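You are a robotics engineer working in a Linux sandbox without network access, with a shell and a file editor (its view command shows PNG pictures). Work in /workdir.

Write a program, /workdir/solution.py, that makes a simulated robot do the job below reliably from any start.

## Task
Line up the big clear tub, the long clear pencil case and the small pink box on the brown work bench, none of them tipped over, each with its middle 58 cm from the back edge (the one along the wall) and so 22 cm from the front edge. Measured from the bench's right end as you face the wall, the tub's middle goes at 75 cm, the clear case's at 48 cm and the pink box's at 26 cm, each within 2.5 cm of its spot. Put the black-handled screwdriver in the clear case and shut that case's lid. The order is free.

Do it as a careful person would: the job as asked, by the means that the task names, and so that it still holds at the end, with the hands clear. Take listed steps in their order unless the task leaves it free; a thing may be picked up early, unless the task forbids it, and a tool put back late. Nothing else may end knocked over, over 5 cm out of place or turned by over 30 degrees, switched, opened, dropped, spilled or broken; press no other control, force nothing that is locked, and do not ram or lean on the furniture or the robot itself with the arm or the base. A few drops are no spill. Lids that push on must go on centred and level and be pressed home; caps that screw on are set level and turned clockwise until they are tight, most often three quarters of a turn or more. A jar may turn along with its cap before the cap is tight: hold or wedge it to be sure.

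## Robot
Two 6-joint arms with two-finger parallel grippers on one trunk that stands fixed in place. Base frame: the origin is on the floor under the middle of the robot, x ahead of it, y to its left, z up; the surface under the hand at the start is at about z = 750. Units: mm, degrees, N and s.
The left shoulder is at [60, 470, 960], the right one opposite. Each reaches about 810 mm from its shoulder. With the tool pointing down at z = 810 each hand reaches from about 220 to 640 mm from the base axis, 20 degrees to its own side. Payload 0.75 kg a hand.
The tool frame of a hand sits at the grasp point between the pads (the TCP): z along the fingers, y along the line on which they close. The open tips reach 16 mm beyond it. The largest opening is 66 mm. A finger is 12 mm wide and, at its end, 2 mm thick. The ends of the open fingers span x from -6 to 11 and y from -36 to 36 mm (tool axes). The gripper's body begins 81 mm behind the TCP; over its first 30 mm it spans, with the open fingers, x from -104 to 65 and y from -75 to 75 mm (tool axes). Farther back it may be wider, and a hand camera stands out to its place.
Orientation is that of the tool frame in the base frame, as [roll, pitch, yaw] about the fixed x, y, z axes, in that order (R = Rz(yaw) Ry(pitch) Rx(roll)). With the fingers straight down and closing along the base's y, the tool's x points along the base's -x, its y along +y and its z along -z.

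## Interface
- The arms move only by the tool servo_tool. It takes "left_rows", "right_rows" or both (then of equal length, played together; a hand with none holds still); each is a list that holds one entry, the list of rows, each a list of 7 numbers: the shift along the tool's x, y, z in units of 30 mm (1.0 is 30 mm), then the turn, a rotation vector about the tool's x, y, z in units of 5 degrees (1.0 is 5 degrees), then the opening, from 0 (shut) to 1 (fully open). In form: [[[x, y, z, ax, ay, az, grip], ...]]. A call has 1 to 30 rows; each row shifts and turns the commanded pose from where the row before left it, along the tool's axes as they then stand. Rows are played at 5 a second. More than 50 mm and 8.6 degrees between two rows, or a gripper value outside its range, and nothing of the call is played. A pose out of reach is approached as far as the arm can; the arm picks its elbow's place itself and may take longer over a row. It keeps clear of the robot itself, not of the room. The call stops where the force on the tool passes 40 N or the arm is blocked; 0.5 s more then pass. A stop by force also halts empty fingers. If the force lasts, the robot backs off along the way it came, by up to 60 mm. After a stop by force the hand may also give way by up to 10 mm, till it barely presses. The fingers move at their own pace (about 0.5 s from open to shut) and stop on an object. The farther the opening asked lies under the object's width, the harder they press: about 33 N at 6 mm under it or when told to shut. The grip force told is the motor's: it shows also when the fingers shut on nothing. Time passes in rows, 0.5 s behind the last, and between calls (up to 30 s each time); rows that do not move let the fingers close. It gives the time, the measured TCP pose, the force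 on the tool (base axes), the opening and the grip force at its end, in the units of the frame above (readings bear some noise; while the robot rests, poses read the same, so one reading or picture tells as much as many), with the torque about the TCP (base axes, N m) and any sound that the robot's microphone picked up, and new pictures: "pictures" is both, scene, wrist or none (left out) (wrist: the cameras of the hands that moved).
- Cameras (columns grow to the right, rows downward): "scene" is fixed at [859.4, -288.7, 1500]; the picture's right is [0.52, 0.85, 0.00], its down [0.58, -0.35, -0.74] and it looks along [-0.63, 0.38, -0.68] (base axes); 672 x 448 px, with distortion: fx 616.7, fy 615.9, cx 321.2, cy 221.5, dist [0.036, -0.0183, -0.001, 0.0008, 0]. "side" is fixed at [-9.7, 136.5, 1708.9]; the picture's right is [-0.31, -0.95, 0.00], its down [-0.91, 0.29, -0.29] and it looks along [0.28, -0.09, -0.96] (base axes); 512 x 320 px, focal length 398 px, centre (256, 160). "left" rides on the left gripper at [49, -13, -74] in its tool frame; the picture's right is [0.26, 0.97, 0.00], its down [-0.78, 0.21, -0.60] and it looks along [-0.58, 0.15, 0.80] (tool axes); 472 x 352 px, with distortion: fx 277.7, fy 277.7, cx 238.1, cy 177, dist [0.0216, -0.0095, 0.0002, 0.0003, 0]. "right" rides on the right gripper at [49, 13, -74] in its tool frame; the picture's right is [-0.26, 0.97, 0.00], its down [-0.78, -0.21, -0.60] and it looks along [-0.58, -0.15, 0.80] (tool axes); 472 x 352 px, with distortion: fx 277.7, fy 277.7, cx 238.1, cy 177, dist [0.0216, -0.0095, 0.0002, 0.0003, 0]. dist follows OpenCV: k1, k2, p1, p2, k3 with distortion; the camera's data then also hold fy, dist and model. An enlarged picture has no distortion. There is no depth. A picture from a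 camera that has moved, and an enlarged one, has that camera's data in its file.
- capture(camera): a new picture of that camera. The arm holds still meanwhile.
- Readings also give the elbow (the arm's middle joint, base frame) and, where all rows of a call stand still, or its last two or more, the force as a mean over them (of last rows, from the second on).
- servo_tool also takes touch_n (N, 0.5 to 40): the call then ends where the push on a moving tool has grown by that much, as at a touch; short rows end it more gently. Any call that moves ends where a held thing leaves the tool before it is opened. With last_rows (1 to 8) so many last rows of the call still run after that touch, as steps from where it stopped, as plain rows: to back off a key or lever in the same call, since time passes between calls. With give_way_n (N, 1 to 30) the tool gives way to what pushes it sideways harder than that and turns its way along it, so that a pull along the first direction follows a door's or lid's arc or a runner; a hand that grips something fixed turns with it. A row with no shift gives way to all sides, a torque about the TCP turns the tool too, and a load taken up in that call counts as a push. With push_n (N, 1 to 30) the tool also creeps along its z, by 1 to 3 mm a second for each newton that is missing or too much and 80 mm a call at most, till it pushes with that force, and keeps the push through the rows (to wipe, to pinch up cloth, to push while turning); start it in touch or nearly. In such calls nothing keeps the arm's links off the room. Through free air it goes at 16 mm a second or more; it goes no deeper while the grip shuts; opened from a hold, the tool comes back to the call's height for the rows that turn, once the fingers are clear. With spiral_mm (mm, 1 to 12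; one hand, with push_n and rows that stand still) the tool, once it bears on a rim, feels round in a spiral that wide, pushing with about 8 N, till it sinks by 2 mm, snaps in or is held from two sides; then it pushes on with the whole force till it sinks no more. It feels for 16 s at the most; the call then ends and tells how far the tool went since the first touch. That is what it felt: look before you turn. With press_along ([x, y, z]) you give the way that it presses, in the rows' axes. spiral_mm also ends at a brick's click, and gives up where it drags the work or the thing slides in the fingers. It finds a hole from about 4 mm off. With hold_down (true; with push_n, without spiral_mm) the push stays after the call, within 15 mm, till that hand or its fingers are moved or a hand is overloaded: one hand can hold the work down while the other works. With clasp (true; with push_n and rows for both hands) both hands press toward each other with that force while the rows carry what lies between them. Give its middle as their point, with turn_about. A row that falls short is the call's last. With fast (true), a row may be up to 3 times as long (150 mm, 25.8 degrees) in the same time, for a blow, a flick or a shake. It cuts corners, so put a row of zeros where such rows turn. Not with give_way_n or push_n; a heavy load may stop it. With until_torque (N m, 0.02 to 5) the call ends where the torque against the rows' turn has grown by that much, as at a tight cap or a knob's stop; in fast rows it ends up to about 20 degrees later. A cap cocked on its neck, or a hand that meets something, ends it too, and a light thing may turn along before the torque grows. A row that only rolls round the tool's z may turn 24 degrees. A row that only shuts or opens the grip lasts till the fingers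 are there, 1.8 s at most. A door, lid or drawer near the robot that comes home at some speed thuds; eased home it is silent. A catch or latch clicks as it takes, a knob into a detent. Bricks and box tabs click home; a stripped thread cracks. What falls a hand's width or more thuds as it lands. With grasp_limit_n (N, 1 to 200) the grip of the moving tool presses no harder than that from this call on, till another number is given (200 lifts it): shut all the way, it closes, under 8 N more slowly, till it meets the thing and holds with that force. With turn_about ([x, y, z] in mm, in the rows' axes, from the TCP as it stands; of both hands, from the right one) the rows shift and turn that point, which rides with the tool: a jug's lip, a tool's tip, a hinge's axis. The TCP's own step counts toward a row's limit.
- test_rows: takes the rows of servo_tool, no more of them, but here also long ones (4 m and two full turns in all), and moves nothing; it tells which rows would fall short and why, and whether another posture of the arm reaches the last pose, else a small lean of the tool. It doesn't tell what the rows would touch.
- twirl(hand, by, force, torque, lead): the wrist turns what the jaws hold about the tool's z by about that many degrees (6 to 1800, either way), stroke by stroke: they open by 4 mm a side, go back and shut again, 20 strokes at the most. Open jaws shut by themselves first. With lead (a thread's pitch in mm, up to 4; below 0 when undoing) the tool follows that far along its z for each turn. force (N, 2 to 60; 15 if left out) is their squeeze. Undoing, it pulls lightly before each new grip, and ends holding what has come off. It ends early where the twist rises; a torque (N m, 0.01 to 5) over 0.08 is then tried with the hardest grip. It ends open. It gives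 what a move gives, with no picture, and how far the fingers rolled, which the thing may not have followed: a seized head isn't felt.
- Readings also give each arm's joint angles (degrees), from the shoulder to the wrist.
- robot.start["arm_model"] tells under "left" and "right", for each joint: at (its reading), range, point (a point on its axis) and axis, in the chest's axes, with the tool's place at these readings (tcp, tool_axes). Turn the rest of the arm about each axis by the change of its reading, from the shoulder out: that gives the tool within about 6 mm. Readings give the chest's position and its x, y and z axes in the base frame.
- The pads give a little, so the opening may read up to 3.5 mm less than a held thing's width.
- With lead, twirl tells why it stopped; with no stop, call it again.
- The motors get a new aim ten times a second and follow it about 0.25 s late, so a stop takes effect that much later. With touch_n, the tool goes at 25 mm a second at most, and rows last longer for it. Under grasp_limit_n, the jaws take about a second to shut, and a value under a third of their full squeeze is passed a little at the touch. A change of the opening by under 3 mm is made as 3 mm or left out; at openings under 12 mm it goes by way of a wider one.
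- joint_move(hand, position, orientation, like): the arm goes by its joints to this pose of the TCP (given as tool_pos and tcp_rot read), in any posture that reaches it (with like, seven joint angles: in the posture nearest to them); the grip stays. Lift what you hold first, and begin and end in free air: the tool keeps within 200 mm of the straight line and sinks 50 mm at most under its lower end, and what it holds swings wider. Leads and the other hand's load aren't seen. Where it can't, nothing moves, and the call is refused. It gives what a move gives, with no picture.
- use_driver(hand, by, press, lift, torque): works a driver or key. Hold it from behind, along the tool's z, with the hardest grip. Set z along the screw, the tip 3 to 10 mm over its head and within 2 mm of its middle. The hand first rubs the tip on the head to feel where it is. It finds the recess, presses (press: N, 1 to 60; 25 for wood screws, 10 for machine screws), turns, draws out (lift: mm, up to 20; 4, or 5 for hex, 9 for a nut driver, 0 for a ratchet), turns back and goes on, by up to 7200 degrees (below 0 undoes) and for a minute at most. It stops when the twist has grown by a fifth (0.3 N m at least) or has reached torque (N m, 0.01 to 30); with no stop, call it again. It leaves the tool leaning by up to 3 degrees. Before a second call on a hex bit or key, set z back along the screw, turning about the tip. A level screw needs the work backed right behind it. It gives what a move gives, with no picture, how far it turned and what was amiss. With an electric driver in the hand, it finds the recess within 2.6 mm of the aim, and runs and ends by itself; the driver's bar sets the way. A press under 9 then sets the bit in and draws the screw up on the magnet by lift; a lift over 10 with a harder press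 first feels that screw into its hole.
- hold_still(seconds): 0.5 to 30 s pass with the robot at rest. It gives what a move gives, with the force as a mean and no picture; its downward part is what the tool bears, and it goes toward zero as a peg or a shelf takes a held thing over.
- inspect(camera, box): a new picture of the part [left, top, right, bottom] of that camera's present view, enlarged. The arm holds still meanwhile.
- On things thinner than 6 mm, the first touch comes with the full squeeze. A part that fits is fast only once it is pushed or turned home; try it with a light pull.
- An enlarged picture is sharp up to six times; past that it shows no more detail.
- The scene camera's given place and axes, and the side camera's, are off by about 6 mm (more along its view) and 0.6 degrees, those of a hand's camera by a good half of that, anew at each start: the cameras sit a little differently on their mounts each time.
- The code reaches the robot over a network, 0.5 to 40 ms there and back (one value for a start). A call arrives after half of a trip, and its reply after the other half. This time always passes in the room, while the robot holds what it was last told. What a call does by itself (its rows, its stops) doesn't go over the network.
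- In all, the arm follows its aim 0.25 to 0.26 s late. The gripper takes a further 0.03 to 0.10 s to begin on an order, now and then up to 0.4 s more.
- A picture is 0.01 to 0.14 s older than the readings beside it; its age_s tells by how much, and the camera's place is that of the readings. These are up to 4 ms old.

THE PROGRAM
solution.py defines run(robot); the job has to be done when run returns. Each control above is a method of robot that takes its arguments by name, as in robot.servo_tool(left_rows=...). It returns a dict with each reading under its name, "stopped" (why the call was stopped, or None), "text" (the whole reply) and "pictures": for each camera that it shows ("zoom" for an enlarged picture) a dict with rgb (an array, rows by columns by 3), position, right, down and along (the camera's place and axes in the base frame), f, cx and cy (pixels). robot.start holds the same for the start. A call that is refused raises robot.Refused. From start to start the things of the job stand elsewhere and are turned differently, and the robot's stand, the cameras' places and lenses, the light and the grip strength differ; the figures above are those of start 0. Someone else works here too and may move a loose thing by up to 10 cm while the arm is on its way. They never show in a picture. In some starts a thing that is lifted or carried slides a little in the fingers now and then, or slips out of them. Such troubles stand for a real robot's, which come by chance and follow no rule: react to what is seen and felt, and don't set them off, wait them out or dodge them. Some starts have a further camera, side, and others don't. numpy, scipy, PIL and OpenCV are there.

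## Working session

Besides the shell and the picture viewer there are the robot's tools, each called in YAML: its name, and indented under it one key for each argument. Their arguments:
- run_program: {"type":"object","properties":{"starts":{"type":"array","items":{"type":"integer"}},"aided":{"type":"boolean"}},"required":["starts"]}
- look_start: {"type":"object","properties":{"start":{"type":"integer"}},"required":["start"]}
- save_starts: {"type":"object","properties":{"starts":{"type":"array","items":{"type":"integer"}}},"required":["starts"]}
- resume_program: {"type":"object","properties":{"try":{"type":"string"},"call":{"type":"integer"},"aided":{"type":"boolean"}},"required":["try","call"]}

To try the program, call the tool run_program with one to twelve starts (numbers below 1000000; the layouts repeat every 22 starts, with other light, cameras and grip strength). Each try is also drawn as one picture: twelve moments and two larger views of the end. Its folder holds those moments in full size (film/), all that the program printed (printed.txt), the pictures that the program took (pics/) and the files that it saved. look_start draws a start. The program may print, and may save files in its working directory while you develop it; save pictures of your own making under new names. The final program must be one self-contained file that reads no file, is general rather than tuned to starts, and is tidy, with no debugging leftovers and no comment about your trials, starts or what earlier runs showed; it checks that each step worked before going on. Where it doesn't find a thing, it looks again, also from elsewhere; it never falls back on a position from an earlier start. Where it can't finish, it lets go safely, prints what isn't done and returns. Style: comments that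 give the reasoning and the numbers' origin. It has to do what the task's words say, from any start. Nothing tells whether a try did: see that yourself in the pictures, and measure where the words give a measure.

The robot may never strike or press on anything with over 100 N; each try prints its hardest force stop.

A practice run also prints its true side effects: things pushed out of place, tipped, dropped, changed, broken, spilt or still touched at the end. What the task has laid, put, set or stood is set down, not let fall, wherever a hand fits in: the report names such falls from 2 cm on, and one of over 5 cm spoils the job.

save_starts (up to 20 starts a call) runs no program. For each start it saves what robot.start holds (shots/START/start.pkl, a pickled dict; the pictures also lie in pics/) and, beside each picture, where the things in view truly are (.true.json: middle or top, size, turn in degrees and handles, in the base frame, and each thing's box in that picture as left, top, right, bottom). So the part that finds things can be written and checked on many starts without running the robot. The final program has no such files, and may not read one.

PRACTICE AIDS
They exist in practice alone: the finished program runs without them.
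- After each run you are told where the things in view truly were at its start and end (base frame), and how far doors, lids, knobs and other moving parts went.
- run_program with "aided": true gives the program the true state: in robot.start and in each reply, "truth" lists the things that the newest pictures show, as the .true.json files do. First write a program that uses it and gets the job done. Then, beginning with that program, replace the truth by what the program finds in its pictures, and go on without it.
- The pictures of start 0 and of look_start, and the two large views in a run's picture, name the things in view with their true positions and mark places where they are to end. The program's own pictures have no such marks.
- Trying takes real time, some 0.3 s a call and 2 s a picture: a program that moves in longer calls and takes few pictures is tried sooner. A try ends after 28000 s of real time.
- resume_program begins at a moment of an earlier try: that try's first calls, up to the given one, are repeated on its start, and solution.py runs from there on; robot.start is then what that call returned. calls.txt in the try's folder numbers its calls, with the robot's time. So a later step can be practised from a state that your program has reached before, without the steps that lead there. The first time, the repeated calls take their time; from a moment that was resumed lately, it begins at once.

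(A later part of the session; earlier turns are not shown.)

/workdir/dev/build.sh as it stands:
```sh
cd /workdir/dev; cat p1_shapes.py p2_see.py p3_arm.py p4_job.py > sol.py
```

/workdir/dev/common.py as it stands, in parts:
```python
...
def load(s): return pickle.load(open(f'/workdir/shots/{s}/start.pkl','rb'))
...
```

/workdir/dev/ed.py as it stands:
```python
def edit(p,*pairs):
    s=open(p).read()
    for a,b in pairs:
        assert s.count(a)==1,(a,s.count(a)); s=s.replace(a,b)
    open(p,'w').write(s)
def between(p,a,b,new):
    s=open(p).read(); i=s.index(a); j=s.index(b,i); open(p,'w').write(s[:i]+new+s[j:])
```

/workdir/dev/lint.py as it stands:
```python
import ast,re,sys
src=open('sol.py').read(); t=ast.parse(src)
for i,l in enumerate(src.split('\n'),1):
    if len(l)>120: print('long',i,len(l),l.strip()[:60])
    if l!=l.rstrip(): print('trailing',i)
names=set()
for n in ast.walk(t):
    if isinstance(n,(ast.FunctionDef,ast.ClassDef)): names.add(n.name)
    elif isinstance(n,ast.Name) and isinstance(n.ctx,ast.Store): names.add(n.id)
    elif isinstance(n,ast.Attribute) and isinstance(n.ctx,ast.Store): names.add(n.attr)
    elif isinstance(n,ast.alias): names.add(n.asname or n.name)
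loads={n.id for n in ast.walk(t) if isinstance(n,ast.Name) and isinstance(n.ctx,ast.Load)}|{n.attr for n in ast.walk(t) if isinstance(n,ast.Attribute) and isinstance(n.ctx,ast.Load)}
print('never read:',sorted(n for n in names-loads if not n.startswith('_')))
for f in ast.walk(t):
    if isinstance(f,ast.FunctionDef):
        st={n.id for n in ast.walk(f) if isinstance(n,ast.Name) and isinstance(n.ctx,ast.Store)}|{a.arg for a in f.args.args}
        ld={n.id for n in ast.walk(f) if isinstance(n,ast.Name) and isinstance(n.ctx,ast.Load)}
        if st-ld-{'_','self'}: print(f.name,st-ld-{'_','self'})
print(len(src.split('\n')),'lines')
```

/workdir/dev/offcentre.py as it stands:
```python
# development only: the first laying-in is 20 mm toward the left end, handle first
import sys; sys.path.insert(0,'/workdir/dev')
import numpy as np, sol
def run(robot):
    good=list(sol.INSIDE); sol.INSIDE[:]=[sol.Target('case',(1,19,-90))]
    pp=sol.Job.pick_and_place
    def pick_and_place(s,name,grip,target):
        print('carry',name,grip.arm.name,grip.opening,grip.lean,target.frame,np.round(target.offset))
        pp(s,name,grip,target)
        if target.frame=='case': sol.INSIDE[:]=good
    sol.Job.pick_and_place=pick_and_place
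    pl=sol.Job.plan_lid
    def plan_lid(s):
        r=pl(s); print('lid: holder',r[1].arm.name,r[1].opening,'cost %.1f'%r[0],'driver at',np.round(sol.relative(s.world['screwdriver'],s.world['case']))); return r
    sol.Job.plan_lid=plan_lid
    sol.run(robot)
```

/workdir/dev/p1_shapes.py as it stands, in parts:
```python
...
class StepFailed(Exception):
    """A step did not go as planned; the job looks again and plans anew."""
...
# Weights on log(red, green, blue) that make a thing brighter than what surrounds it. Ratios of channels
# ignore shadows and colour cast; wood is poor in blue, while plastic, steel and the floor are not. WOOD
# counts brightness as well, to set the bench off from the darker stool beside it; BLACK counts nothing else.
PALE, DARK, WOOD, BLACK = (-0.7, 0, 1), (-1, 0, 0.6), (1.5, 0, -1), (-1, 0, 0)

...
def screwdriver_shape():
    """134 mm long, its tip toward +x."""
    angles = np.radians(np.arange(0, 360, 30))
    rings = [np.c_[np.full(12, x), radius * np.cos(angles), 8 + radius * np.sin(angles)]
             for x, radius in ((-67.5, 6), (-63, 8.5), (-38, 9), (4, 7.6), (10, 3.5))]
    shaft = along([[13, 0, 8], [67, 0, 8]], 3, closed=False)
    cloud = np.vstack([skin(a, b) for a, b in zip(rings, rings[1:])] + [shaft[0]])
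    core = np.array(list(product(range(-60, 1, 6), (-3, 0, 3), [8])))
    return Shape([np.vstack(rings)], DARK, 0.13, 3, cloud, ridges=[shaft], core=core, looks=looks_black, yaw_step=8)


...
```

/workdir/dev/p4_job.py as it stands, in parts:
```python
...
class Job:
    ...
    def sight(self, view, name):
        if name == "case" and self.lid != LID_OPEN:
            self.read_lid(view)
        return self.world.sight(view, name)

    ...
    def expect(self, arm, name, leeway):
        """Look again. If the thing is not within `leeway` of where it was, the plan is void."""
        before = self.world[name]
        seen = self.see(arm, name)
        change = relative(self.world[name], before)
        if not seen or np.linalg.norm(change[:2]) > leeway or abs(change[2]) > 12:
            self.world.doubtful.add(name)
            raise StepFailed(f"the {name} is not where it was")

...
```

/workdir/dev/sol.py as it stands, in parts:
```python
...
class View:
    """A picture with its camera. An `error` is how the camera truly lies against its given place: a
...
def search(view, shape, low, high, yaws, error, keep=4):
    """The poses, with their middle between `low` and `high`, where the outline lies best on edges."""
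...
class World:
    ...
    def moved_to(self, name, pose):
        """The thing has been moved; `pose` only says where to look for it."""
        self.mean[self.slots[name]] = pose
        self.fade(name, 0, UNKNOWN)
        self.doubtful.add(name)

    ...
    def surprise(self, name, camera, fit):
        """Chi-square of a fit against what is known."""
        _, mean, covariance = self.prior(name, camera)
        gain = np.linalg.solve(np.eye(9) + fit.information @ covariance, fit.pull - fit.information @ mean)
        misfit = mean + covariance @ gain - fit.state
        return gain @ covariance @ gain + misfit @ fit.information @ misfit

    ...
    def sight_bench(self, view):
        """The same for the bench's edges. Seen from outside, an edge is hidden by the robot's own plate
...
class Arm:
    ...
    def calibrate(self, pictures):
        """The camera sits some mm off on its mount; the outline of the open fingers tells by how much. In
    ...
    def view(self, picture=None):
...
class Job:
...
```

```bash
cd /workdir/dev; cat > rp2.py <<'E'
from data import *
import json
run='034_start1117'
def pic(n,c):
    f=f'/workdir/runs/{run}/pics/{n:03d}_{c}'; j=json.load(open(f+'.json')); j['rgb']=cv2.imread(f+'.png')[:,:,::-1].copy(); j['position']=np.array(j['position']); return j
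class R:
    class Refused(Exception): pass
    start=pickle.load(open(sorted(glob.glob('/workdir/shots/*/start.pkl'))[0],'rb'))
J=sol.Job(R); W=J.world; L,Rr=J.arms
L.calibrate([pic(n,'left') for n in (0,3,6)]); Rr.calibrate([pic(n,'right') for n in (0,9,11)])
for n in (15,18,22): W.sight_bench(Rr.view(pic(n,'right')))
for n,c in ((25,'scene'),(26,'side')):
    v=sol.View(c,pic(n,c)); W.sight_bench(v); [W.sight(v,k) for k in W.shapes]
for n in (30,33): W.sight_bench(L.view(pic(n,'left')))
f0=W.fits; keep=[]
def fits(v,name,*a):
    F=list(f0(v,name,*a))
    if name=='screwdriver': keep[:]=[(f,W.surprise(name,v.camera,f)) for f in F]
    return F
W.fits=fits
I=lambda a:np.round(a).astype(int).tolist()
for n in (52,58,62,65,99,105,108,112,117,122,124,130,133,139,141,145,151,155,158):
    if n==99: W.moved_to('screwdriver',[330,140,160])
    v=L.view(pic(n,'left')); ok=W.sight(v,'screwdriver'); a=I(W['screwdriver']); b=W.sight_bench(v)
    seen=[]; 
    for f,s in sorted(keep,key=lambda x:-x[0].evidence):
        if not any(np.abs(f.state[:3]-g.state[:3]).max()<4 for g,_ in seen): seen.append((f,s))
    print(n,ok,a,'bench',b,I(W['screwdriver']) if b else '','hand',I(W['left']),*[f'| {I(f.state[:3])} {f.score:.2f} e{f.evidence:.2f} s{s:.0f}' for f,s in seen[:2]])
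E
python rp2.py
```

```text
52 True [343, 183, 116] bench False  hand [-4, 2, 4, -1, -2, 0] | [345, 188, 112] 0.71 e0.71 s6 | [368, 134, 291] 0.45 e0.52 s5860
58 True [343, 183, 116] bench False  hand [-4, 2, 4, -2, -2, 0] | [348, 183, 115] 0.79 e0.77 s2 | [345, 189, 114] 0.75 e0.73 s2
62 True [343, 183, 116] bench False  hand [-4, 2, 4, -2, -3, 1] | [344, 185, 114] 0.66 e0.60 s1 | [369, 129, 294] 0.33 e0.33 s17155
65 True [344, 183, 116] bench False  hand [-4, 2, 5, -2, -2, 1] | [344, 183, 115] 0.58 e0.56 s1 | [368, 130, 294] 0.37 e0.37 s22241
99 True [328, 122, 157] bench False  hand [-3, 0, 3, -2, -2, 1] | [327, 123, 156] 0.82 e0.82 s0 | [381, 98, 335] 0.46 e0.46 s9
105 True [326, 129, 156] bench True [318, 130, 157] hand [-2, 4, 4, -1, -2, 1] | [327, 137, 154] 0.59 e0.59 s3 | [197, 96, 95] 0.62 e0.59 s342
108 True [318, 127, 157] bench True [318, 128, 157] hand [-2, 3, 5, 0, -1, 1] | [318, 127, 156] 0.69 e0.65 s2 | [182, 119, 80] 0.32 e0.39 s1339
112 True [336, 107, 157] bench True [336, 107, 157] hand [-1, 3, 5, 0, -1, 1] | [336, 107, 157] 0.78 e0.68 s143 | [182, 122, 80] 0.31 e0.37 s1795
117 True [340, 104, 157] bench False  hand [3, 6, 4, -5, 3, 0] | [366, 85, 155] 0.64 e0.64 s24 | [421, 58, 332] 0.37 e0.37 s4949
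122 False [340, 104, 157] bench False  hand [3, 5, 3, -5, 2, 0] | [342, 98, 155] 0.46 e0.46 s3 | [348, 94, 155] 0.45 e0.44 s6
124 True [341, 104, 157] bench False  hand [3, 5, 3, -5, 3, 0] | [344, 101, 156] 0.66 e0.66 s1 | [348, 98, 156] 0.65 e0.65 s2
130 True [341, 102, 157] bench False  hand [3, 5, 4, -5, 4, 0] | [342, 97, 155] 0.51 e0.50 s4 | [401, 67, 334] 0.24 e0.24 s13700
133 True [342, 101, 157] bench False  hand [2, 5, 4, -7, 5, 1] | [359, 99, 157] 0.73 e0.73 s6 | [351, 102, 157] 0.67 e0.67 s2
139 True [343, 101, 157] bench False  hand [2, 5, 4, -7, 5, 1] | [348, 98, 156] 0.51 e0.50 s1 | [406, 70, 333] 0.34 e0.34 s10644
141 False [343, 101, 157] bench False  hand [2, 4, 4, -7, 5, 1] | [352, 92, 155] 0.42 e0.41 s16 | [348, 94, 155] 0.40 e0.40 s8
145 True [343, 101, 157] bench False  hand [2, 4, 4, -7, 4, 1] | [348, 100, 157] 0.64 e0.63 s0 | [344, 102, 157] 0.62 e0.62 s0
151 True [345, 100, 157] bench True [351, 98, 156] hand [1, 3, 2, -12, 6, 0] | [367, 93, 155] 0.66 e0.64 s12 | [423, 65, 332] 0.43 e0.44 s4264
155 True [351, 96, 156] bench True [352, 95, 156] hand [-1, 2, 3, -13, 10, 0] | [352, 92, 155] 0.68 e0.64 s5 | [406, 66, -27] 0.48 e0.48 s16215
158 True [352, 94, 157] bench True [352, 94, 157] hand [-2, 2, 3, -13, 12, 0] | [352, 92, 155] 0.69 e0.65 s3 | [406, 66, 332] 0.48 e0.48 s21325
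```

```bash
cd /workdir/dev; python - <<'E'
from ed import *
edit('p4_job.py',
('''        """Look again. If the thing is not within `leeway` of where it was, the plan is void."""''',
 '''        """Look again. If the thing is not within `leeway` of where it was, the plan is void. So is the place
        just seen: the thing may still be moving, and the rest of its way would pass for the hand's error."""'''),
('''            self.world.doubtful.add(name)
            raise StepFailed(f"the {name} is not where it was")''',
 '''            self.world.moved_to(name, self.world[name])
            raise StepFailed(f"the {name} is not where it was")'''))
edit('p1_shapes.py',
('''# ignore shadows and colour cast; wood is poor in blue, while plastic, steel and the floor are not. WOOD
# counts brightness as well, to set the bench off from the darker stool beside it; BLACK counts nothing else.
PALE, DARK, WOOD, BLACK = (-0.7, 0, 1), (-1, 0, 0.6), (1.5, 0, -1), (-1, 0, 0)''',
'''# ignore shadows and colour cast; wood is poor in blue, while plastic, steel and the floor are not. DARK and
# WOOD count brightness as well, to set a handle off from its shadow and the bench from the darker stool beside
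# it; BLACK counts nothing else.
PALE, DARK, WOOD, BLACK = (-0.7, 0, 1), (-1, 0, 0.3), (1.5, 0, -1), (-1, 0, 0)'''),
('DARK, 0.13, 3','DARK, 0.11, 3'))
E
sh build.sh; python lint.py
sed -i 's/^    seen=\[\]; /    if n==112: W.moved_to("screwdriver",W["screwdriver"])\n    seen=[]/' rp2.py; python rp2.py | cut -c1-125 | tail -13
cat > holdfail.py <<'E'
# development only: the first hold for the lid is declared failed
import sys; sys.path.insert(0,'/workdir/dev')
import numpy as np, sol, offcentre
def run(robot):
    tk=sol.Job.take; n=[0]
    def take(s,name,grip):
        if sys._getframe(1).f_code.co_name=='shut_lid' and not n[0]:
            n[0]=1; s.world.doubtful.add(name); raise sol.StepFailed('injected: hold failed')
        tk(s,name,grip)
    sol.Job.take=take
    offcentre.run(robot)
E
cp holdfail.py ../solution.py
```

```text
never read: []
1475 lines
108 True [318, 128, 157] bench True [318, 128, 157] hand [-2, 3, 5, -1, -1, 0] | [317, 127, 156] 0.81 e0.73 s1 | [312, 133, 1
112 True [336, 107, 157] bench True [336, 107, 157] hand [-1, 3, 5, 0, -1, 1] | [336, 107, 157] 0.84 e0.72 s144 | [183, 119, 
117 True [364, 86, 154] bench False  hand [0, 1, 1, 0, 0, 0] | [364, 86, 154] 0.65 e0.65 s0 | [420, 58, 332] 0.39 e0.39 s9
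122 True [363, 82, 154] bench False  hand [0, 1, 2, 0, 0, 0] | [364, 80, 153] 0.81 e0.79 s1 | [419, 54, -27] 0.42 e0.42 s1296
124 True [363, 83, 154] bench True [361, 84, 155] hand [-1, 2, 2, 0, 0, 0] | [364, 87, 154] 0.74 e0.74 s1 | [418, 60, 332] 0.
130 True [361, 83, 155] bench False  hand [-1, 2, 3, 0, 0, 0] | [361, 80, 154] 0.78 e0.77 s1 | [415, 54, -26] 0.40 e0.40 s167
133 True [362, 83, 155] bench False  hand [-1, 2, 2, 0, 0, 0] | [367, 85, 156] 0.81 e0.81 s1 | [426, 60, -25] 0.48 e0.48 s114
139 True [360, 84, 155] bench True [360, 84, 155] hand [-1, 2, 2, 1, -1, 0] | [357, 88, 154] 0.59 e0.58 s2 | [361, 85, 155] 0
141 True [360, 83, 155] bench False  hand [-1, 2, 3, 1, -1, 0] | [361, 83, 154] 0.50 e0.48 s1 | [415, 57, 333] 0.36 e0.36 s17
145 True [360, 83, 155] bench True [359, 83, 155] hand [-2, 3, 2, 1, -1, 0] | [361, 86, 155] 0.69 e0.69 s0 | [420, 58, 333] 0
151 True [361, 84, 155] bench True [361, 85, 156] hand [-1, 4, 2, -1, -2, 0] | [372, 88, 154] 0.73 e0.69 s4 | [424, 61, 332] 
155 True [361, 84, 156] bench True [361, 84, 156] hand [-1, 3, 3, -1, 0, 0] | [361, 82, 155] 0.76 e0.70 s1 | [417, 60, -22] 0
158 True [361, 83, 156] bench True [361, 83, 156] hand [-1, 3, 3, -1, 1, 1] | [361, 82, 156] 0.79 e0.73 s0 | [416, 57, -26] 0
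```

run_program:
  starts: [1221,1208,1214,1217,1200]
  aided: true

```text
start 1221: the program ran to its end; ended at 346 s after 307 calls; force stops 0; side effects: none; picture: runs/036_start1221/film.png
truly, at the start (base frame, mm): clear pencil case middle [260.0, -130.0, 760.0], turned -90.0 degrees; work bench top [580.0, 110.0, 750.0], turned -90.0 degrees; screwdriver middle [243.0, 70.0, 758.0], turned -120.0 degrees; clear pencil case top [261.0, -130.0, 752.0], turned -90.0 degrees; clear pencil case lid middle [313.0, -130.0, 799.0], turned to 115.0 degrees (shut 0.0, open 115.0); storage tub middle [505.0, 316.0, 802.0], turned 90.0 degrees; pink box middle [246.0, -292.0, 761.0], turned -90.0 degrees; pink box lid middle [305.0, -292.0, 805.0], turned to 115.0 degrees (shut 0.0, open 115.0); plush flower middle [592.0, -149.0, 768.0]; drive stick middle [712.0, -204.0, 787.0], turned to -0.0 degrees (shut 0.0, open 25.0); striped plush pig middle [684.0, -151.0, 776.0]; artificial plant middle [583.0, -16.0, 781.0], turned -129.0 degrees; radio car middle [739.0, -347.0, 777.0], turned 72.0 degrees; rear wheels middle [723.0, -396.0, 765.0], turned to 0.0 degrees (shut 0.0, open 360.0); front wheels middle [756.0, -297.0, 765.0], turned to 0.0 degrees (shut 0.0, open 360.0); remote control middle [740.0, -171.0, 761.0], turned -136.0 degrees
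truly, at the end (base frame, mm): clear pencil case middle [397.0, -60.0, 760.0], turned -91.0 degrees; work bench top [580.0, 110.0, 750.0], turned -90.0 degrees; screwdriver middle [400.0, -41.0, 760.0], turned -93.0 degrees; clear pencil case top [398.0, -60.0, 752.0], turned -91.0 degrees; clear pencil case lid middle [395.0, -60.0, 776.0], turned to -0.0 degrees (shut 0.0, open 115.0); storage tub middle [400.0, 196.0, 802.0], turned 89.0 degrees; pink box middle [402.0, -293.0, 761.0], turned -90.0 degrees; pink box lid middle [460.0, -293.0, 805.0], turned to 115.0 degrees (shut 0.0, open 115.0)
truly, parts that move: clear pencil case lid turns from 0 (shut) to 115 (open) degrees: 115 at the start, -0 to 115 on the way, -0 at the end; pink box lid turns from 0 (shut) to 115 (open) degrees: 115 at the start, 114.6 to 115 on the way, 115 at the end; drive stick turns from 0 (shut) to 25 (open) degrees: -0 at the start, -0 to -0 on the way, -0 at the end; rear wheels turns from 0 (shut) to 360 (open) degrees: 0 at the start, 0 to 0 on the way, 0 at the end; front wheels turns from 0 (shut) to 360 (open) degrees: 0 at the start, 0 to 0 on the way, 0 at the end
carry case left 36 0 bench [224. 480.   0.]
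carry screwdriver left 44 0 case [  1  19 -90]
lid: holder right 36 cost 1.3 driver at [  2.  15. -90.]
Trouble: injected: hold failed
lid: holder left 36 cost 2.2 driver at [  0.  14. -90.]
Trouble: the pink box is not where it was
carry pink box right 36 0 bench [220. 260.  -0.]
carry tub left 44 11 bench [220. 750.   0.]
Done.

start 1208: the program ran to its end; ended at 398 s after 346 calls; force stops 0; side effects: none; picture: runs/036_start1208/film.png
truly, at the start (base frame, mm): clear pencil case middle [264.0, -21.0, 760.0], turned -90.0 degrees; work bench top [580.0, 110.0, 750.0], turned -90.0 degrees; screwdriver middle [252.0, 144.0, 758.0], turned 159.0 degrees; clear pencil case top [265.0, -21.0, 752.0], turned -90.0 degrees; clear pencil case lid middle [317.0, -21.0, 799.0], turned to 115.0 degrees (shut 0.0, open 115.0); storage tub middle [510.0, 250.0, 802.0], turned 87.0 degrees; pink box middle [264.0, -288.0, 761.0], turned -90.0 degrees; pink box lid middle [323.0, -288.0, 805.0], turned to 115.0 degrees (shut 0.0, open 115.0); artificial plant middle [583.0, -16.0, 781.0], turned -129.0 degrees; plush flower middle [592.0, -149.0, 768.0]
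truly, at the end (base frame, mm): clear pencil case middle [396.0, -62.0, 760.0], turned -91.0 degrees; work bench top [580.0, 110.0, 750.0], turned -90.0 degrees; screwdriver middle [396.0, -61.0, 760.0], turned -85.0 degrees; clear pencil case top [396.0, -62.0, 752.0], turned -91.0 degrees; clear pencil case lid middle [394.0, -62.0, 776.0], turned to -0.0 degrees (shut 0.0, open 115.0); storage tub middle [396.0, 195.0, 802.0], turned 89.0 degrees; pink box middle [402.0, -286.0, 761.0], turned -90.0 degrees; pink box lid middle [461.0, -286.0, 805.0], turned to 115.0 degrees (shut 0.0, open 115.0)
truly, parts that move: clear pencil case lid turns from 0 (shut) to 115 (open) degrees: 115 at the start, -0 to 115 on the way, -0 at the end; pink box lid turns from 0 (shut) to 115 (open) degrees: 115 at the start, 115 to 115 on the way, 115 at the end; drive stick turns from 0 (shut) to 25 (open) degrees: -0 at the start, -0 to -0 on the way, -0 at the end; rear wheels turns from 0 (shut) to 360 (open) degrees: 0 at the start, 0 to 0 on the way, 0 at the end; front wheels turns from 0 (shut) to 360 (open) degrees: 0 at the start, 0 to 0 on the way, 0 at the end
carry case right 36 0 bench [224. 480.  -0.]
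carry screwdriver left 44 0 case [  1  19 -90]
lid: holder left 36 cost 1.6 driver at [  5.  28. -88.]
Trouble: injected: hold failed
lid: holder left 36 cost 2.4 driver at [  7.  26. -87.]
carry screwdriver right 32 -14 case [  1  -5 -90]
lid: holder left 24 cost 0.8 driver at [ -1.   4. -84.]
carry pink box right 36 0 bench [220. 260.  -0.]
carry tub left 44 11 bench [220. 750.   0.]
Done.

start 1214: the program ran to its end; ended at 393 s after 356 calls; force stops 0; side effects: none; picture: runs/036_start1214/film.png
truly, at the start (base frame, mm): clear pencil case middle [299.0, -116.0, 760.0], turned -90.0 degrees; work bench top [580.0, 110.0, 750.0], turned -90.0 degrees; screwdriver middle [302.0, 187.0, 758.0], turned 151.0 degrees; clear pencil case top [299.0, -116.0, 752.0], turned -90.0 degrees; clear pencil case lid middle [351.0, -116.0, 799.0], turned to 115.0 degrees (shut 0.0, open 115.0); storage tub middle [535.0, 208.0, 802.0], turned -178.0 degrees; pink box middle [288.0, -402.0, 761.0], turned -90.0 degrees; pink box lid middle [346.0, -402.0, 805.0], turned to 115.0 degrees (shut 0.0, open 115.0); plush flower middle [592.0, -149.0, 768.0]; artificial plant middle [583.0, -16.0, 781.0], turned -129.0 degrees; striped plush pig middle [684.0, -151.0, 776.0]; drive stick middle [712.0, -204.0, 787.0], turned to -0.0 degrees (shut 0.0, open 25.0); radio car middle [740.0, -347.0, 777.0], turned 72.0 degrees; rear wheels middle [723.0, -396.0, 765.0], turned to 0.0 degrees (shut 0.0, open 360.0); remote control middle [741.0, -171.0, 761.0], turned -136.0 degrees; front wheels middle [756.0, -297.0, 765.0], turned to 0.0 degrees (shut 0.0, open 360.0)
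truly, at the end (base frame, mm): clear pencil case middle [401.0, -74.0, 760.0], turned -92.0 degrees; work bench top [580.0, 110.0, 750.0], turned -90.0 degrees; screwdriver middle [406.0, -77.0, 760.0], turned -93.0 degrees; clear pencil case top [402.0, -74.0, 752.0], turned -92.0 degrees; clear pencil case lid middle [399.0, -74.0, 776.0], turned to -0.0 degrees (shut 0.0, open 115.0); storage tub middle [398.0, 196.0, 802.0], turned 179.0 degrees; pink box middle [404.0, -287.0, 761.0], turned -90.0 degrees; pink box lid middle [462.0, -287.0, 805.0], turned to 115.0 degrees (shut 0.0, open 115.0)
truly, parts that move: clear pencil case lid turns from 0 (shut) to 115 (open) degrees: 115 at the start, -0 to 115 on the way, -0 at the end; pink box lid turns from 0 (shut) to 115 (open) degrees: 115 at the start, 115 to 115 on the way, 115 at the end; drive stick turns from 0 (shut) to 25 (open) degrees: -0 at the start, -0 to -0 on the way, -0 at the end; rear wheels turns from 0 (shut) to 360 (open) degrees: 0 at the start, 0 to 0 on the way, 0 at the end; front wheels turns from 0 (shut) to 360 (open) degrees: 0 at the start, 0 to 0 on the way, 0 at the end; light button slides from 0 (shut) to 3 (open) mm: -0 at the start, -0 to -0 on the way, -0 at the end
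carry case right 36 0 bench [224. 480.   0.]
Trouble: the screwdriver is not where it was
carry screwdriver left 44 0 case [  1  19 -90]
lid: holder right 36 cost 1.5 driver at [  4.  22. -82.]
Trouble: injected: hold failed
lid: holder right 36 cost 2.4 driver at [  3.  19. -82.]
carry screwdriver right 32 0 case [  1  -5 -90]
lid: holder left 36 cost 0.2 driver at [  6.  -1. -91.]
carry pink box right 36 0 bench [220. 260.   0.]
carry tub left 44 11 bench [220. 750.   0.]
Done.

start 1217: the program ran to its end; ended at 404 s after 349 calls; force stops 0; side effects: none; picture: runs/036_start1217/film.png
truly, at the start (base frame, mm): clear pencil case middle [327.0, -19.0, 760.0], turned -90.0 degrees; work bench top [630.0, 210.0, 750.0], turned -90.0 degrees; screwdriver middle [292.0, 285.0, 758.0], turned 68.0 degrees; clear pencil case top [328.0, -19.0, 752.0], turned -90.0 degrees; clear pencil case lid middle [380.0, -19.0, 799.0], turned to 115.0 degrees (shut 0.0, open 115.0); storage tub middle [557.0, 340.0, 802.0], turned -1.0 degrees; pink box middle [334.0, -313.0, 761.0], turned -90.0 degrees; pink box lid middle [393.0, -313.0, 805.0], turned to 115.0 degrees (shut 0.0, open 115.0); plush flower middle [642.0, -49.0, 768.0]; artificial plant middle [633.0, 84.0, 781.0], turned -129.0 degrees; striped plush pig middle [734.0, -51.0, 776.0]
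truly, at the end (base frame, mm): clear pencil case middle [443.0, 40.0, 760.0], turned -91.0 degrees; work bench top [630.0, 210.0, 750.0], turned -90.0 degrees; screwdriver middle [445.0, 28.0, 760.0], turned -92.0 degrees; clear pencil case top [443.0, 40.0, 752.0], turned -91.0 degrees; clear pencil case lid middle [440.0, 40.0, 776.0], turned to -0.0 degrees (shut 0.0, open 115.0); storage tub middle [446.0, 300.0, 802.0], turned 0.0 degrees; pink box middle [447.0, -189.0, 761.0], turned -90.0 degrees; pink box lid middle [505.0, -189.0, 805.0], turned to 115.0 degrees (shut 0.0, open 115.0)
truly, parts that move: clear pencil case lid turns from 0 (shut) to 115 (open) degrees: 115 at the start, -0 to 115 on the way, -0 at the end; pink box lid turns from 0 (shut) to 115 (open) degrees: 115 at the start, 115 to 115 on the way, 115 at the end; rear wheels turns from 0 (shut) to 360 (open) degrees: 0 at the start, 0 to 0 on the way, 0 at the end; drive stick turns from 0 (shut) to 25 (open) degrees: -0 at the start, -0 to -0 on the way, -0 at the end; light button slides from 0 (shut) to 3 (open) mm: -0 at the start, -0 to -0 on the way, -0 at the end; front wheels turns from 0 (shut) to 360 (open) degrees: 0 at the start, 0 to 0 on the way, 0 at the end
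carry case left 36 0 bench [224. 480.  -0.]
carry screwdriver left 44 0 case [  1  19 -90]
lid: holder right 36 cost 0.7 driver at [  3.  26. -90.]
Trouble: injected: hold failed
lid: holder right 36 cost 1.7 driver at [  2.  28. -90.]
carry screwdriver left 32 0 case [  1  -5 -90]
lid: holder left 36 cost 0.5 driver at [  3.  -8. -91.]
carry pink box right 36 0 bench [220. 260.  -0.]
carry tub left 44 11 bench [220. 750.  -0.]
Done.

start 1200: the program ran to its end; ended at 338 s after 297 calls; force stops 0; side effects: none; picture: runs/036_start1200/film.png
truly, at the start (base frame, mm): clear pencil case middle [333.0, -107.0, 760.0], turned -90.0 degrees; work bench top [630.0, 160.0, 750.0], turned -90.0 degrees; screwdriver middle [370.0, 156.0, 758.0], turned -88.0 degrees; clear pencil case top [333.0, -107.0, 752.0], turned -90.0 degrees; clear pencil case lid middle [385.0, -107.0, 799.0], turned to 115.0 degrees (shut 0.0, open 115.0); storage tub middle [566.0, 326.0, 802.0], turned 174.0 degrees; pink box middle [357.0, -321.0, 761.0], turned -90.0 degrees; pink box lid middle [415.0, -321.0, 805.0], turned to 115.0 degrees (shut 0.0, open 115.0); plush flower middle [642.0, -99.0, 768.0]; artificial plant middle [633.0, 34.0, 781.0], turned -129.0 degrees
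truly, at the end (base frame, mm): clear pencil case middle [449.0, -16.0, 760.0], turned -94.0 degrees; work bench top [630.0, 160.0, 750.0], turned -90.0 degrees; screwdriver middle [454.0, -3.0, 760.0], turned -92.0 degrees; clear pencil case top [449.0, -16.0, 752.0], turned -94.0 degrees; clear pencil case lid middle [447.0, -16.0, 776.0], turned to -0.0 degrees (shut 0.0, open 115.0); storage tub middle [446.0, 249.0, 802.0], turned 179.0 degrees; pink box middle [451.0, -243.0, 761.0], turned -89.0 degrees; pink box lid middle [510.0, -242.0, 805.0], turned to 115.0 degrees (shut 0.0, open 115.0)
truly, parts that move: clear pencil case lid turns from 0 (shut) to 115 (open) degrees: 115 at the start, -0 to 115 on the way, -0 at the end; pink box lid turns from 0 (shut) to 115 (open) degrees: 115 at the start, 115 to 115 on the way, 115 at the end; rear wheels turns from 0 (shut) to 360 (open) degrees: 0 at the start, 0 to 0 on the way, 0 at the end; drive stick turns from 0 (shut) to 25 (open) degrees: -0 at the start, -0 to -0 on the way, -0 at the end; front wheels turns from 0 (shut) to 360 (open) degrees: 0 at the start, 0 to 0 on the way, 0 at the end
carry screwdriver left 44 0 case [  1  19 -90]
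carry case right 36 0 bench [224. 480.  -0.]
lid: holder right 36 cost 0.9 driver at [  4.  10. -89.]
Trouble: injected: hold failed
lid: holder left 24 cost 1.3 driver at [  4.  11. -89.]
carry pink box right 36 0 bench [220. 260.   0.]
carry tub left 44 11 bench [220. 750.   0.]
Done.
```

```bash
cd /workdir/dev; cp offcentre.py ../solution.py
```

```text
(no output)
```

run_program:
  starts: [1243,1239,1222,1236]
  aided: true

```text
start 1243: the program ran to its end; ended at 310 s after 277 calls; force stops 0; side effects: none; picture: runs/037_start1243/film.png
truly, at the start (base frame, mm): clear pencil case middle [261.0, -130.0, 760.0], turned -90.0 degrees; work bench top [580.0, 110.0, 750.0], turned -90.0 degrees; screwdriver middle [243.0, 70.0, 758.0], turned -120.0 degrees; clear pencil case top [261.0, -130.0, 752.0], turned -90.0 degrees; clear pencil case lid middle [313.0, -130.0, 799.0], turned to 115.0 degrees (shut 0.0, open 115.0); storage tub middle [505.0, 316.0, 802.0], turned 90.0 degrees; pink box middle [247.0, -292.0, 761.0], turned -90.0 degrees; pink box lid middle [305.0, -292.0, 805.0], turned to 115.0 degrees (shut 0.0, open 115.0); plush flower middle [592.0, -149.0, 768.0]; artificial plant middle [583.0, -16.0, 781.0], turned -129.0 degrees; striped plush pig middle [684.0, -151.0, 776.0]; drive stick middle [712.0, -204.0, 787.0], turned to -0.0 degrees (shut 0.0, open 25.0); radio car middle [740.0, -347.0, 777.0], turned 72.0 degrees; remote control middle [741.0, -171.0, 761.0], turned -136.0 degrees; front wheels middle [756.0, -297.0, 765.0], turned to 0.0 degrees (shut 0.0, open 360.0); rear wheels middle [723.0, -396.0, 765.0], turned to 0.0 degrees (shut 0.0, open 360.0)
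truly, at the end (base frame, mm): clear pencil case middle [397.0, -70.0, 760.0], turned -92.0 degrees; work bench top [580.0, 110.0, 750.0], turned -90.0 degrees; screwdriver middle [400.0, -53.0, 760.0], turned -96.0 degrees; clear pencil case top [398.0, -70.0, 752.0], turned -92.0 degrees; clear pencil case lid middle [395.0, -70.0, 776.0], turned to -0.0 degrees (shut 0.0, open 115.0); storage tub middle [402.0, 194.0, 802.0], turned 90.0 degrees; pink box middle [402.0, -293.0, 761.0], turned -90.0 degrees; pink box lid middle [460.0, -293.0, 805.0], turned to 115.0 degrees (shut 0.0, open 115.0)
truly, parts that move: clear pencil case lid turns from 0 (shut) to 115 (open) degrees: 115 at the start, -0 to 115 on the way, -0 at the end; pink box lid turns from 0 (shut) to 115 (open) degrees: 115 at the start, 115 to 115 on the way, 115 at the end; drive stick turns from 0 (shut) to 25 (open) degrees: -0 at the start, -0 to -0 on the way, -0 at the end; front wheels turns from 0 (shut) to 360 (open) degrees: 0 at the start, 0 to 0 on the way, 0 at the end; rear wheels turns from 0 (shut) to 360 (open) degrees: 0 at the start, 0 to 0 on the way, 0 at the end
carry case left 36 0 bench [224. 480.  -0.]
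carry screwdriver left 44 0 case [  1  19 -90]
lid: holder left 36 cost 1.3 driver at [  3.  14. -90.]
carry pink box right 36 0 bench [220. 260.  -0.]
carry tub left 44 -11 bench [220. 750.  -0.]
Done.

start 1239: the program ran to its end; ended at 374 s after 333 calls; force stops 0; side effects: none; picture: runs/037_start1239/film.png
truly, at the start (base frame, mm): clear pencil case middle [327.0, -19.0, 760.0], turned -90.0 degrees; work bench top [630.0, 210.0, 750.0], turned -90.0 degrees; screwdriver middle [292.0, 285.0, 758.0], turned 68.0 degrees; clear pencil case top [328.0, -19.0, 752.0], turned -90.0 degrees; clear pencil case lid middle [380.0, -19.0, 799.0], turned to 115.0 degrees (shut 0.0, open 115.0); storage tub middle [557.0, 340.0, 802.0], turned -1.0 degrees; pink box middle [334.0, -313.0, 761.0], turned -90.0 degrees; pink box lid middle [393.0, -313.0, 805.0], turned to 115.0 degrees (shut 0.0, open 115.0); plush flower middle [642.0, -49.0, 768.0]; artificial plant middle [633.0, 84.0, 781.0], turned -129.0 degrees; striped plush pig middle [734.0, -51.0, 776.0]
truly, at the end (base frame, mm): clear pencil case middle [445.0, 41.0, 760.0], turned -89.0 degrees; work bench top [630.0, 210.0, 750.0], turned -90.0 degrees; screwdriver middle [451.0, 57.0, 760.0], turned -87.0 degrees; clear pencil case top [445.0, 41.0, 752.0], turned -89.0 degrees; clear pencil case lid middle [442.0, 41.0, 776.0], turned to -0.0 degrees (shut 0.0, open 115.0); storage tub middle [444.0, 302.0, 802.0], turned 1.0 degrees; pink box middle [448.0, -186.0, 761.0], turned -89.0 degrees; pink box lid middle [506.0, -185.0, 805.0], turned to 115.0 degrees (shut 0.0, open 115.0)
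truly, parts that move: clear pencil case lid turns from 0 (shut) to 115 (open) degrees: 115 at the start, -0 to 115 on the way, -0 at the end; pink box lid turns from 0 (shut) to 115 (open) degrees: 115 at the start, 114.9 to 115 on the way, 115 at the end; rear wheels turns from 0 (shut) to 360 (open) degrees: 0 at the start, 0 to 0 on the way, 0 at the end; drive stick turns from 0 (shut) to 25 (open) degrees: -0 at the start, -0 to -0 on the way, -0 at the end; light button slides from 0 (shut) to 3 (open) mm: -0 at the start, -0 to -0 on the way, -0 at the end; front wheels turns from 0 (shut) to 360 (open) degrees: 0 at the start, 0 to 0 on the way, 0 at the end
Trouble: the case is not where it was
carry case right 36 0 bench [224. 480.  -0.]
carry screwdriver left 44 0 case [  1  19 -90]
carry case right 36 0 bench [224. 480.   0.]
lid: holder right 36 cost 0.7 driver at [  8.  19. -87.]
carry pink box right 36 0 bench [220. 260.   0.]
carry tub left 44 11 bench [220. 750.  -0.]
Done.

start 1222: the program ran to its end; ended at 362 s after 315 calls; force stops 0; side effects: none; picture: runs/037_start1222/film.png
truly, at the start (base frame, mm): clear pencil case middle [332.0, -107.0, 760.0], turned -90.0 degrees; work bench top [630.0, 160.0, 750.0], turned -90.0 degrees; screwdriver middle [370.0, 156.0, 758.0], turned -88.0 degrees; clear pencil case top [333.0, -107.0, 752.0], turned -90.0 degrees; clear pencil case lid middle [385.0, -107.0, 799.0], turned to 115.0 degrees (shut 0.0, open 115.0); storage tub middle [566.0, 326.0, 802.0], turned 174.0 degrees; pink box middle [356.0, -321.0, 761.0], turned -90.0 degrees; pink box lid middle [415.0, -321.0, 805.0], turned to 115.0 degrees (shut 0.0, open 115.0); plush flower middle [642.0,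 -99.0, 768.0]; artificial plant middle [633.0, 34.0, 781.0], turned -129.0 degrees; striped plush pig middle [734.0, -101.0, 776.0]; drive stick middle [762.0, -154.0, 787.0], turned to -0.0 degrees (shut 0.0, open 25.0)
truly, at the end (base frame, mm): clear pencil case middle [449.0, -17.0, 760.0], turned -89.0 degrees; work bench top [630.0, 160.0, 750.0], turned -90.0 degrees; screwdriver middle [455.0, -5.0, 760.0], turned -87.0 degrees; clear pencil case top [449.0, -17.0, 752.0], turned -89.0 degrees; clear pencil case lid middle [447.0, -17.0, 776.0], turned to -0.0 degrees (shut 0.0, open 115.0); storage tub middle [445.0, 250.0, 802.0], turned 179.0 degrees; pink box middle [450.0, -235.0, 761.0], turned -90.0 degrees; pink box lid middle [508.0, -236.0, 805.0], turned to 115.0 degrees (shut 0.0, open 115.0)
truly, parts that move: clear pencil case lid turns from 0 (shut) to 115 (open) degrees: 115 at the start, -0 to 115 on the way, -0 at the end; pink box lid turns from 0 (shut) to 115 (open) degrees: 115 at the start, 115 to 115 on the way, 115 at the end; drive stick turns from 0 (shut) to 25 (open) degrees: -0 at the start, -0 to -0 on the way, -0 at the end; rear wheels turns from 0 (shut) to 360 (open) degrees: 0 at the start, 0 to 0 on the way, 0 at the end; front wheels turns from 0 (shut) to 360 (open) degrees: 0 at the start, 0 to 0 on the way, 0 at the end
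carry screwdriver left 44 0 case [  1  19 -90]
carry case right 36 0 bench [224. 480.  -0.]
carry case right 36 0 bench [224. 480.   0.]
lid: holder right 36 cost 0.8 driver at [  5.  12. -88.]
carry pink box right 36 0 bench [220. 260.  -0.]
carry tub left 44 11 bench [220. 750.   0.]
Done.

start 1236: the program ran to its end; ended at 306 s after 272 calls; force stops 0; side effects: none; picture: runs/037_start1236/film.png
truly, at the start (base frame, mm): clear pencil case middle [298.0, -116.0, 760.0], turned -90.0 degrees; work bench top [580.0, 110.0, 750.0], turned -90.0 degrees; screwdriver middle [302.0, 187.0, 758.0], turned 151.0 degrees; clear pencil case top [299.0, -116.0, 752.0], turned -90.0 degrees; clear pencil case lid middle [351.0, -116.0, 799.0], turned to 115.0 degrees (shut 0.0, open 115.0); storage tub middle [535.0, 208.0, 802.0], turned -178.0 degrees; pink box middle [287.0, -402.0, 761.0], turned -90.0 degrees; artificial plant middle [583.0, -16.0, 781.0], turned -129.0 degrees; pink box lid middle [346.0, -402.0, 805.0], turned to 115.0 degrees (shut 0.0, open 115.0); plush flower middle [592.0, -149.0, 768.0]; striped plush pig middle [684.0, -151.0, 776.0]; plush puppy middle [740.0, -19.0, 768.0]
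truly, at the end (base frame, mm): clear pencil case middle [400.0, -74.0, 760.0], turned -91.0 degrees; work bench top [580.0, 110.0, 750.0], turned -90.0 degrees; screwdriver middle [401.0, -56.0, 760.0], turned -92.0 degrees; clear pencil case top [400.0, -74.0, 752.0], turned -91.0 degrees; clear pencil case lid middle [398.0, -74.0, 776.0], turned to -0.0 degrees (shut 0.0, open 115.0); storage tub middle [397.0, 196.0, 802.0], turned 179.0 degrees; pink box middle [399.0, -287.0, 761.0], turned -89.0 degrees; pink box lid middle [457.0, -287.0, 805.0], turned to 114.9 degrees (shut 0.0, open 115.0)
truly, parts that move: clear pencil case lid turns from 0 (shut) to 115 (open) degrees: 115 at the start, -0 to 115 on the way, -0 at the end; pink box lid turns from 0 (shut) to 115 (open) degrees: 115 at the start, 114.9 to 115 on the way, 114.9 at the end; drive stick turns from 0 (shut) to 25 (open) degrees: -0 at the start, -0 to -0 on the way, -0 at the end; rear wheels turns from 0 (shut) to 360 (open) degrees: 0 at the start, 0 to 0 on the way, 0 at the end; front wheels turns from 0 (shut) to 360 (open) degrees: 0 at the start, 0 to 0 on the way, 0 at the end; light button slides from 0 (shut) to 3 (open) mm: -0 at the start, -0 to -0 on the way, -0 at the end
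carry case right 36 0 bench [224. 480.   0.]
carry screwdriver left 44 0 case [  1  19 -90]
lid: holder right 36 cost 1.1 driver at [  1.  19. -91.]
carry pink box right 36 0 bench [220. 260.   0.]
carry tub left 44 11 bench [220. 750.   0.]
Done.
```

```bash
cd /workdir; cp dev/sol.py solution.py; cp dev/sol.py dev/cand_038.py; diff dev/cand_032.py solution.py; awk 'length>120' solution.py; python - <<'E'
import random,glob,re
random.seed(38)
used={int(re.search(r'start(\d+)',d).group(1)) for d in glob.glob('runs/*_start*')}|{int(d.split('/')[-1]) for d in glob.glob('shots/*') if d.split('/')[-1].isdigit()}
S=[]
for l in range(22):
    while (s:=random.randrange(100,45000)*22+l) in used: pass
    S.append(s)
random.shuffle(S); print(S[:11]); print(S[11:])
E
```

```text
92,94c92,95
< # ignore shadows and colour cast; wood is poor in blue, while plastic, steel and the floor are not. WOOD
< # counts brightness as well, to set the bench off from the darker stool beside it; BLACK counts nothing else.
< PALE, DARK, WOOD, BLACK = (-0.7, 0, 1), (-1, 0, 0.6), (1.5, 0, -1), (-1, 0, 0)
---
> # ignore shadows and colour cast; wood is poor in blue, while plastic, steel and the floor are not. DARK and
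> # WOOD count brightness as well, to set a handle off from its shadow and the bench from the darker stool beside
> # it; BLACK counts nothing else.
> PALE, DARK, WOOD, BLACK = (-0.7, 0, 1), (-1, 0, 0.3), (1.5, 0, -1), (-1, 0, 0)
176c177
<     return Shape([np.vstack(rings)], DARK, 0.13, 3, cloud, ridges=[shaft], core=core, looks=looks_black, yaw_step=8)
---
>     return Shape([np.vstack(rings)], DARK, 0.11, 3, cloud, ridges=[shaft], core=core, looks=looks_black, yaw_step=8)
323,324d323
<             if view.shows(pixels).mean() < 0.05:
<                 break
325a325,326
>             if view.shows(pixels[use]).sum() <= 0.05 * len(use):
>                 break
892a894,895
> # The screwdriver has 28 mm to spare at each end of the case; it leaves more at the left, for the holding finger.
> INSIDE = [Target("case", (1, y, yaw), abs(y + 5) / 15) for y in (-5, -12, 5) for yaw in (90, -90)]
1087a1091,1097
>     def pick_cost(self, name, grip, obstacles):
>         stance, hand = grip.stance(self.world[name]), HANDS[grip.opening]
>         cost = grip.cost + self.failed[grip.kind()] + burden(grip.arm, stance, hand, obstacles)
>         if name == "case" and self.stowed():   # the inner finger may come down on the screwdriver
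>             cost += max(0, 6 - clearance(stance.carry(hand), cKDTree(self.world.cloud("screwdriver")))) / 2
>         return cost
> 
1092,1093c1102
<             pick = grip.cost + self.failed[grip.kind()]
<             pick += burden(grip.arm, grip.stance(pose), HANDS[grip.opening], obstacles)
---
>             pick = self.pick_cost(name, grip, obstacles)
1163c1172,1173
<         """Look again. If the thing is not within `leeway` of where it was, the plan is void."""
---
>         """Look again. If the thing is not within `leeway` of where it was, the plan is void. So is the place
>         just seen: the thing may still be moving, and the rest of its way would pass for the hand's error."""
1168c1178
<             self.world.doubtful.add(name)
---
>             self.world.moved_to(name, self.world[name])
1285d1294
<         inside = [Target("case", (1, y, yaw), abs(y) / 30) for y in (0, -10, 10) for yaw in (90, -90)]
1288c1297
<         return (self.carry("screwdriver", inside) or not square and self.carry("screwdriver", aside)
---
>         return (self.carry("screwdriver", INSIDE) or not square and self.carry("screwdriver", aside)
1310c1319
<             cost = burden(holder, grip.stance(self.world["case"]), HANDS[opening], obstacles)
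---
>             cost = self.pick_cost("case", grip, obstacles)
1321a1331,1333
>         if self.failed[grip.kind()] and self.lid == LID_OPEN and self.carry("screwdriver", INSIDE):
>             self.failed[grip.kind()] = 0   # the only good hold had failed; now the screwdriver is out of its way
>             return True
1326a1339
>             self.failed[grip.kind()] += 1   # taken back below, if it works
1327a1341
>             self.failed[grip.kind()] -= 1
[247445, 961036, 446068, 842554, 579985, 899113, 609357, 853744, 878865, 475170, 530469]
[670236, 924176, 148635, 65172, 498995, 97684, 387105, 477240, 620754, 684241, 542769]
```

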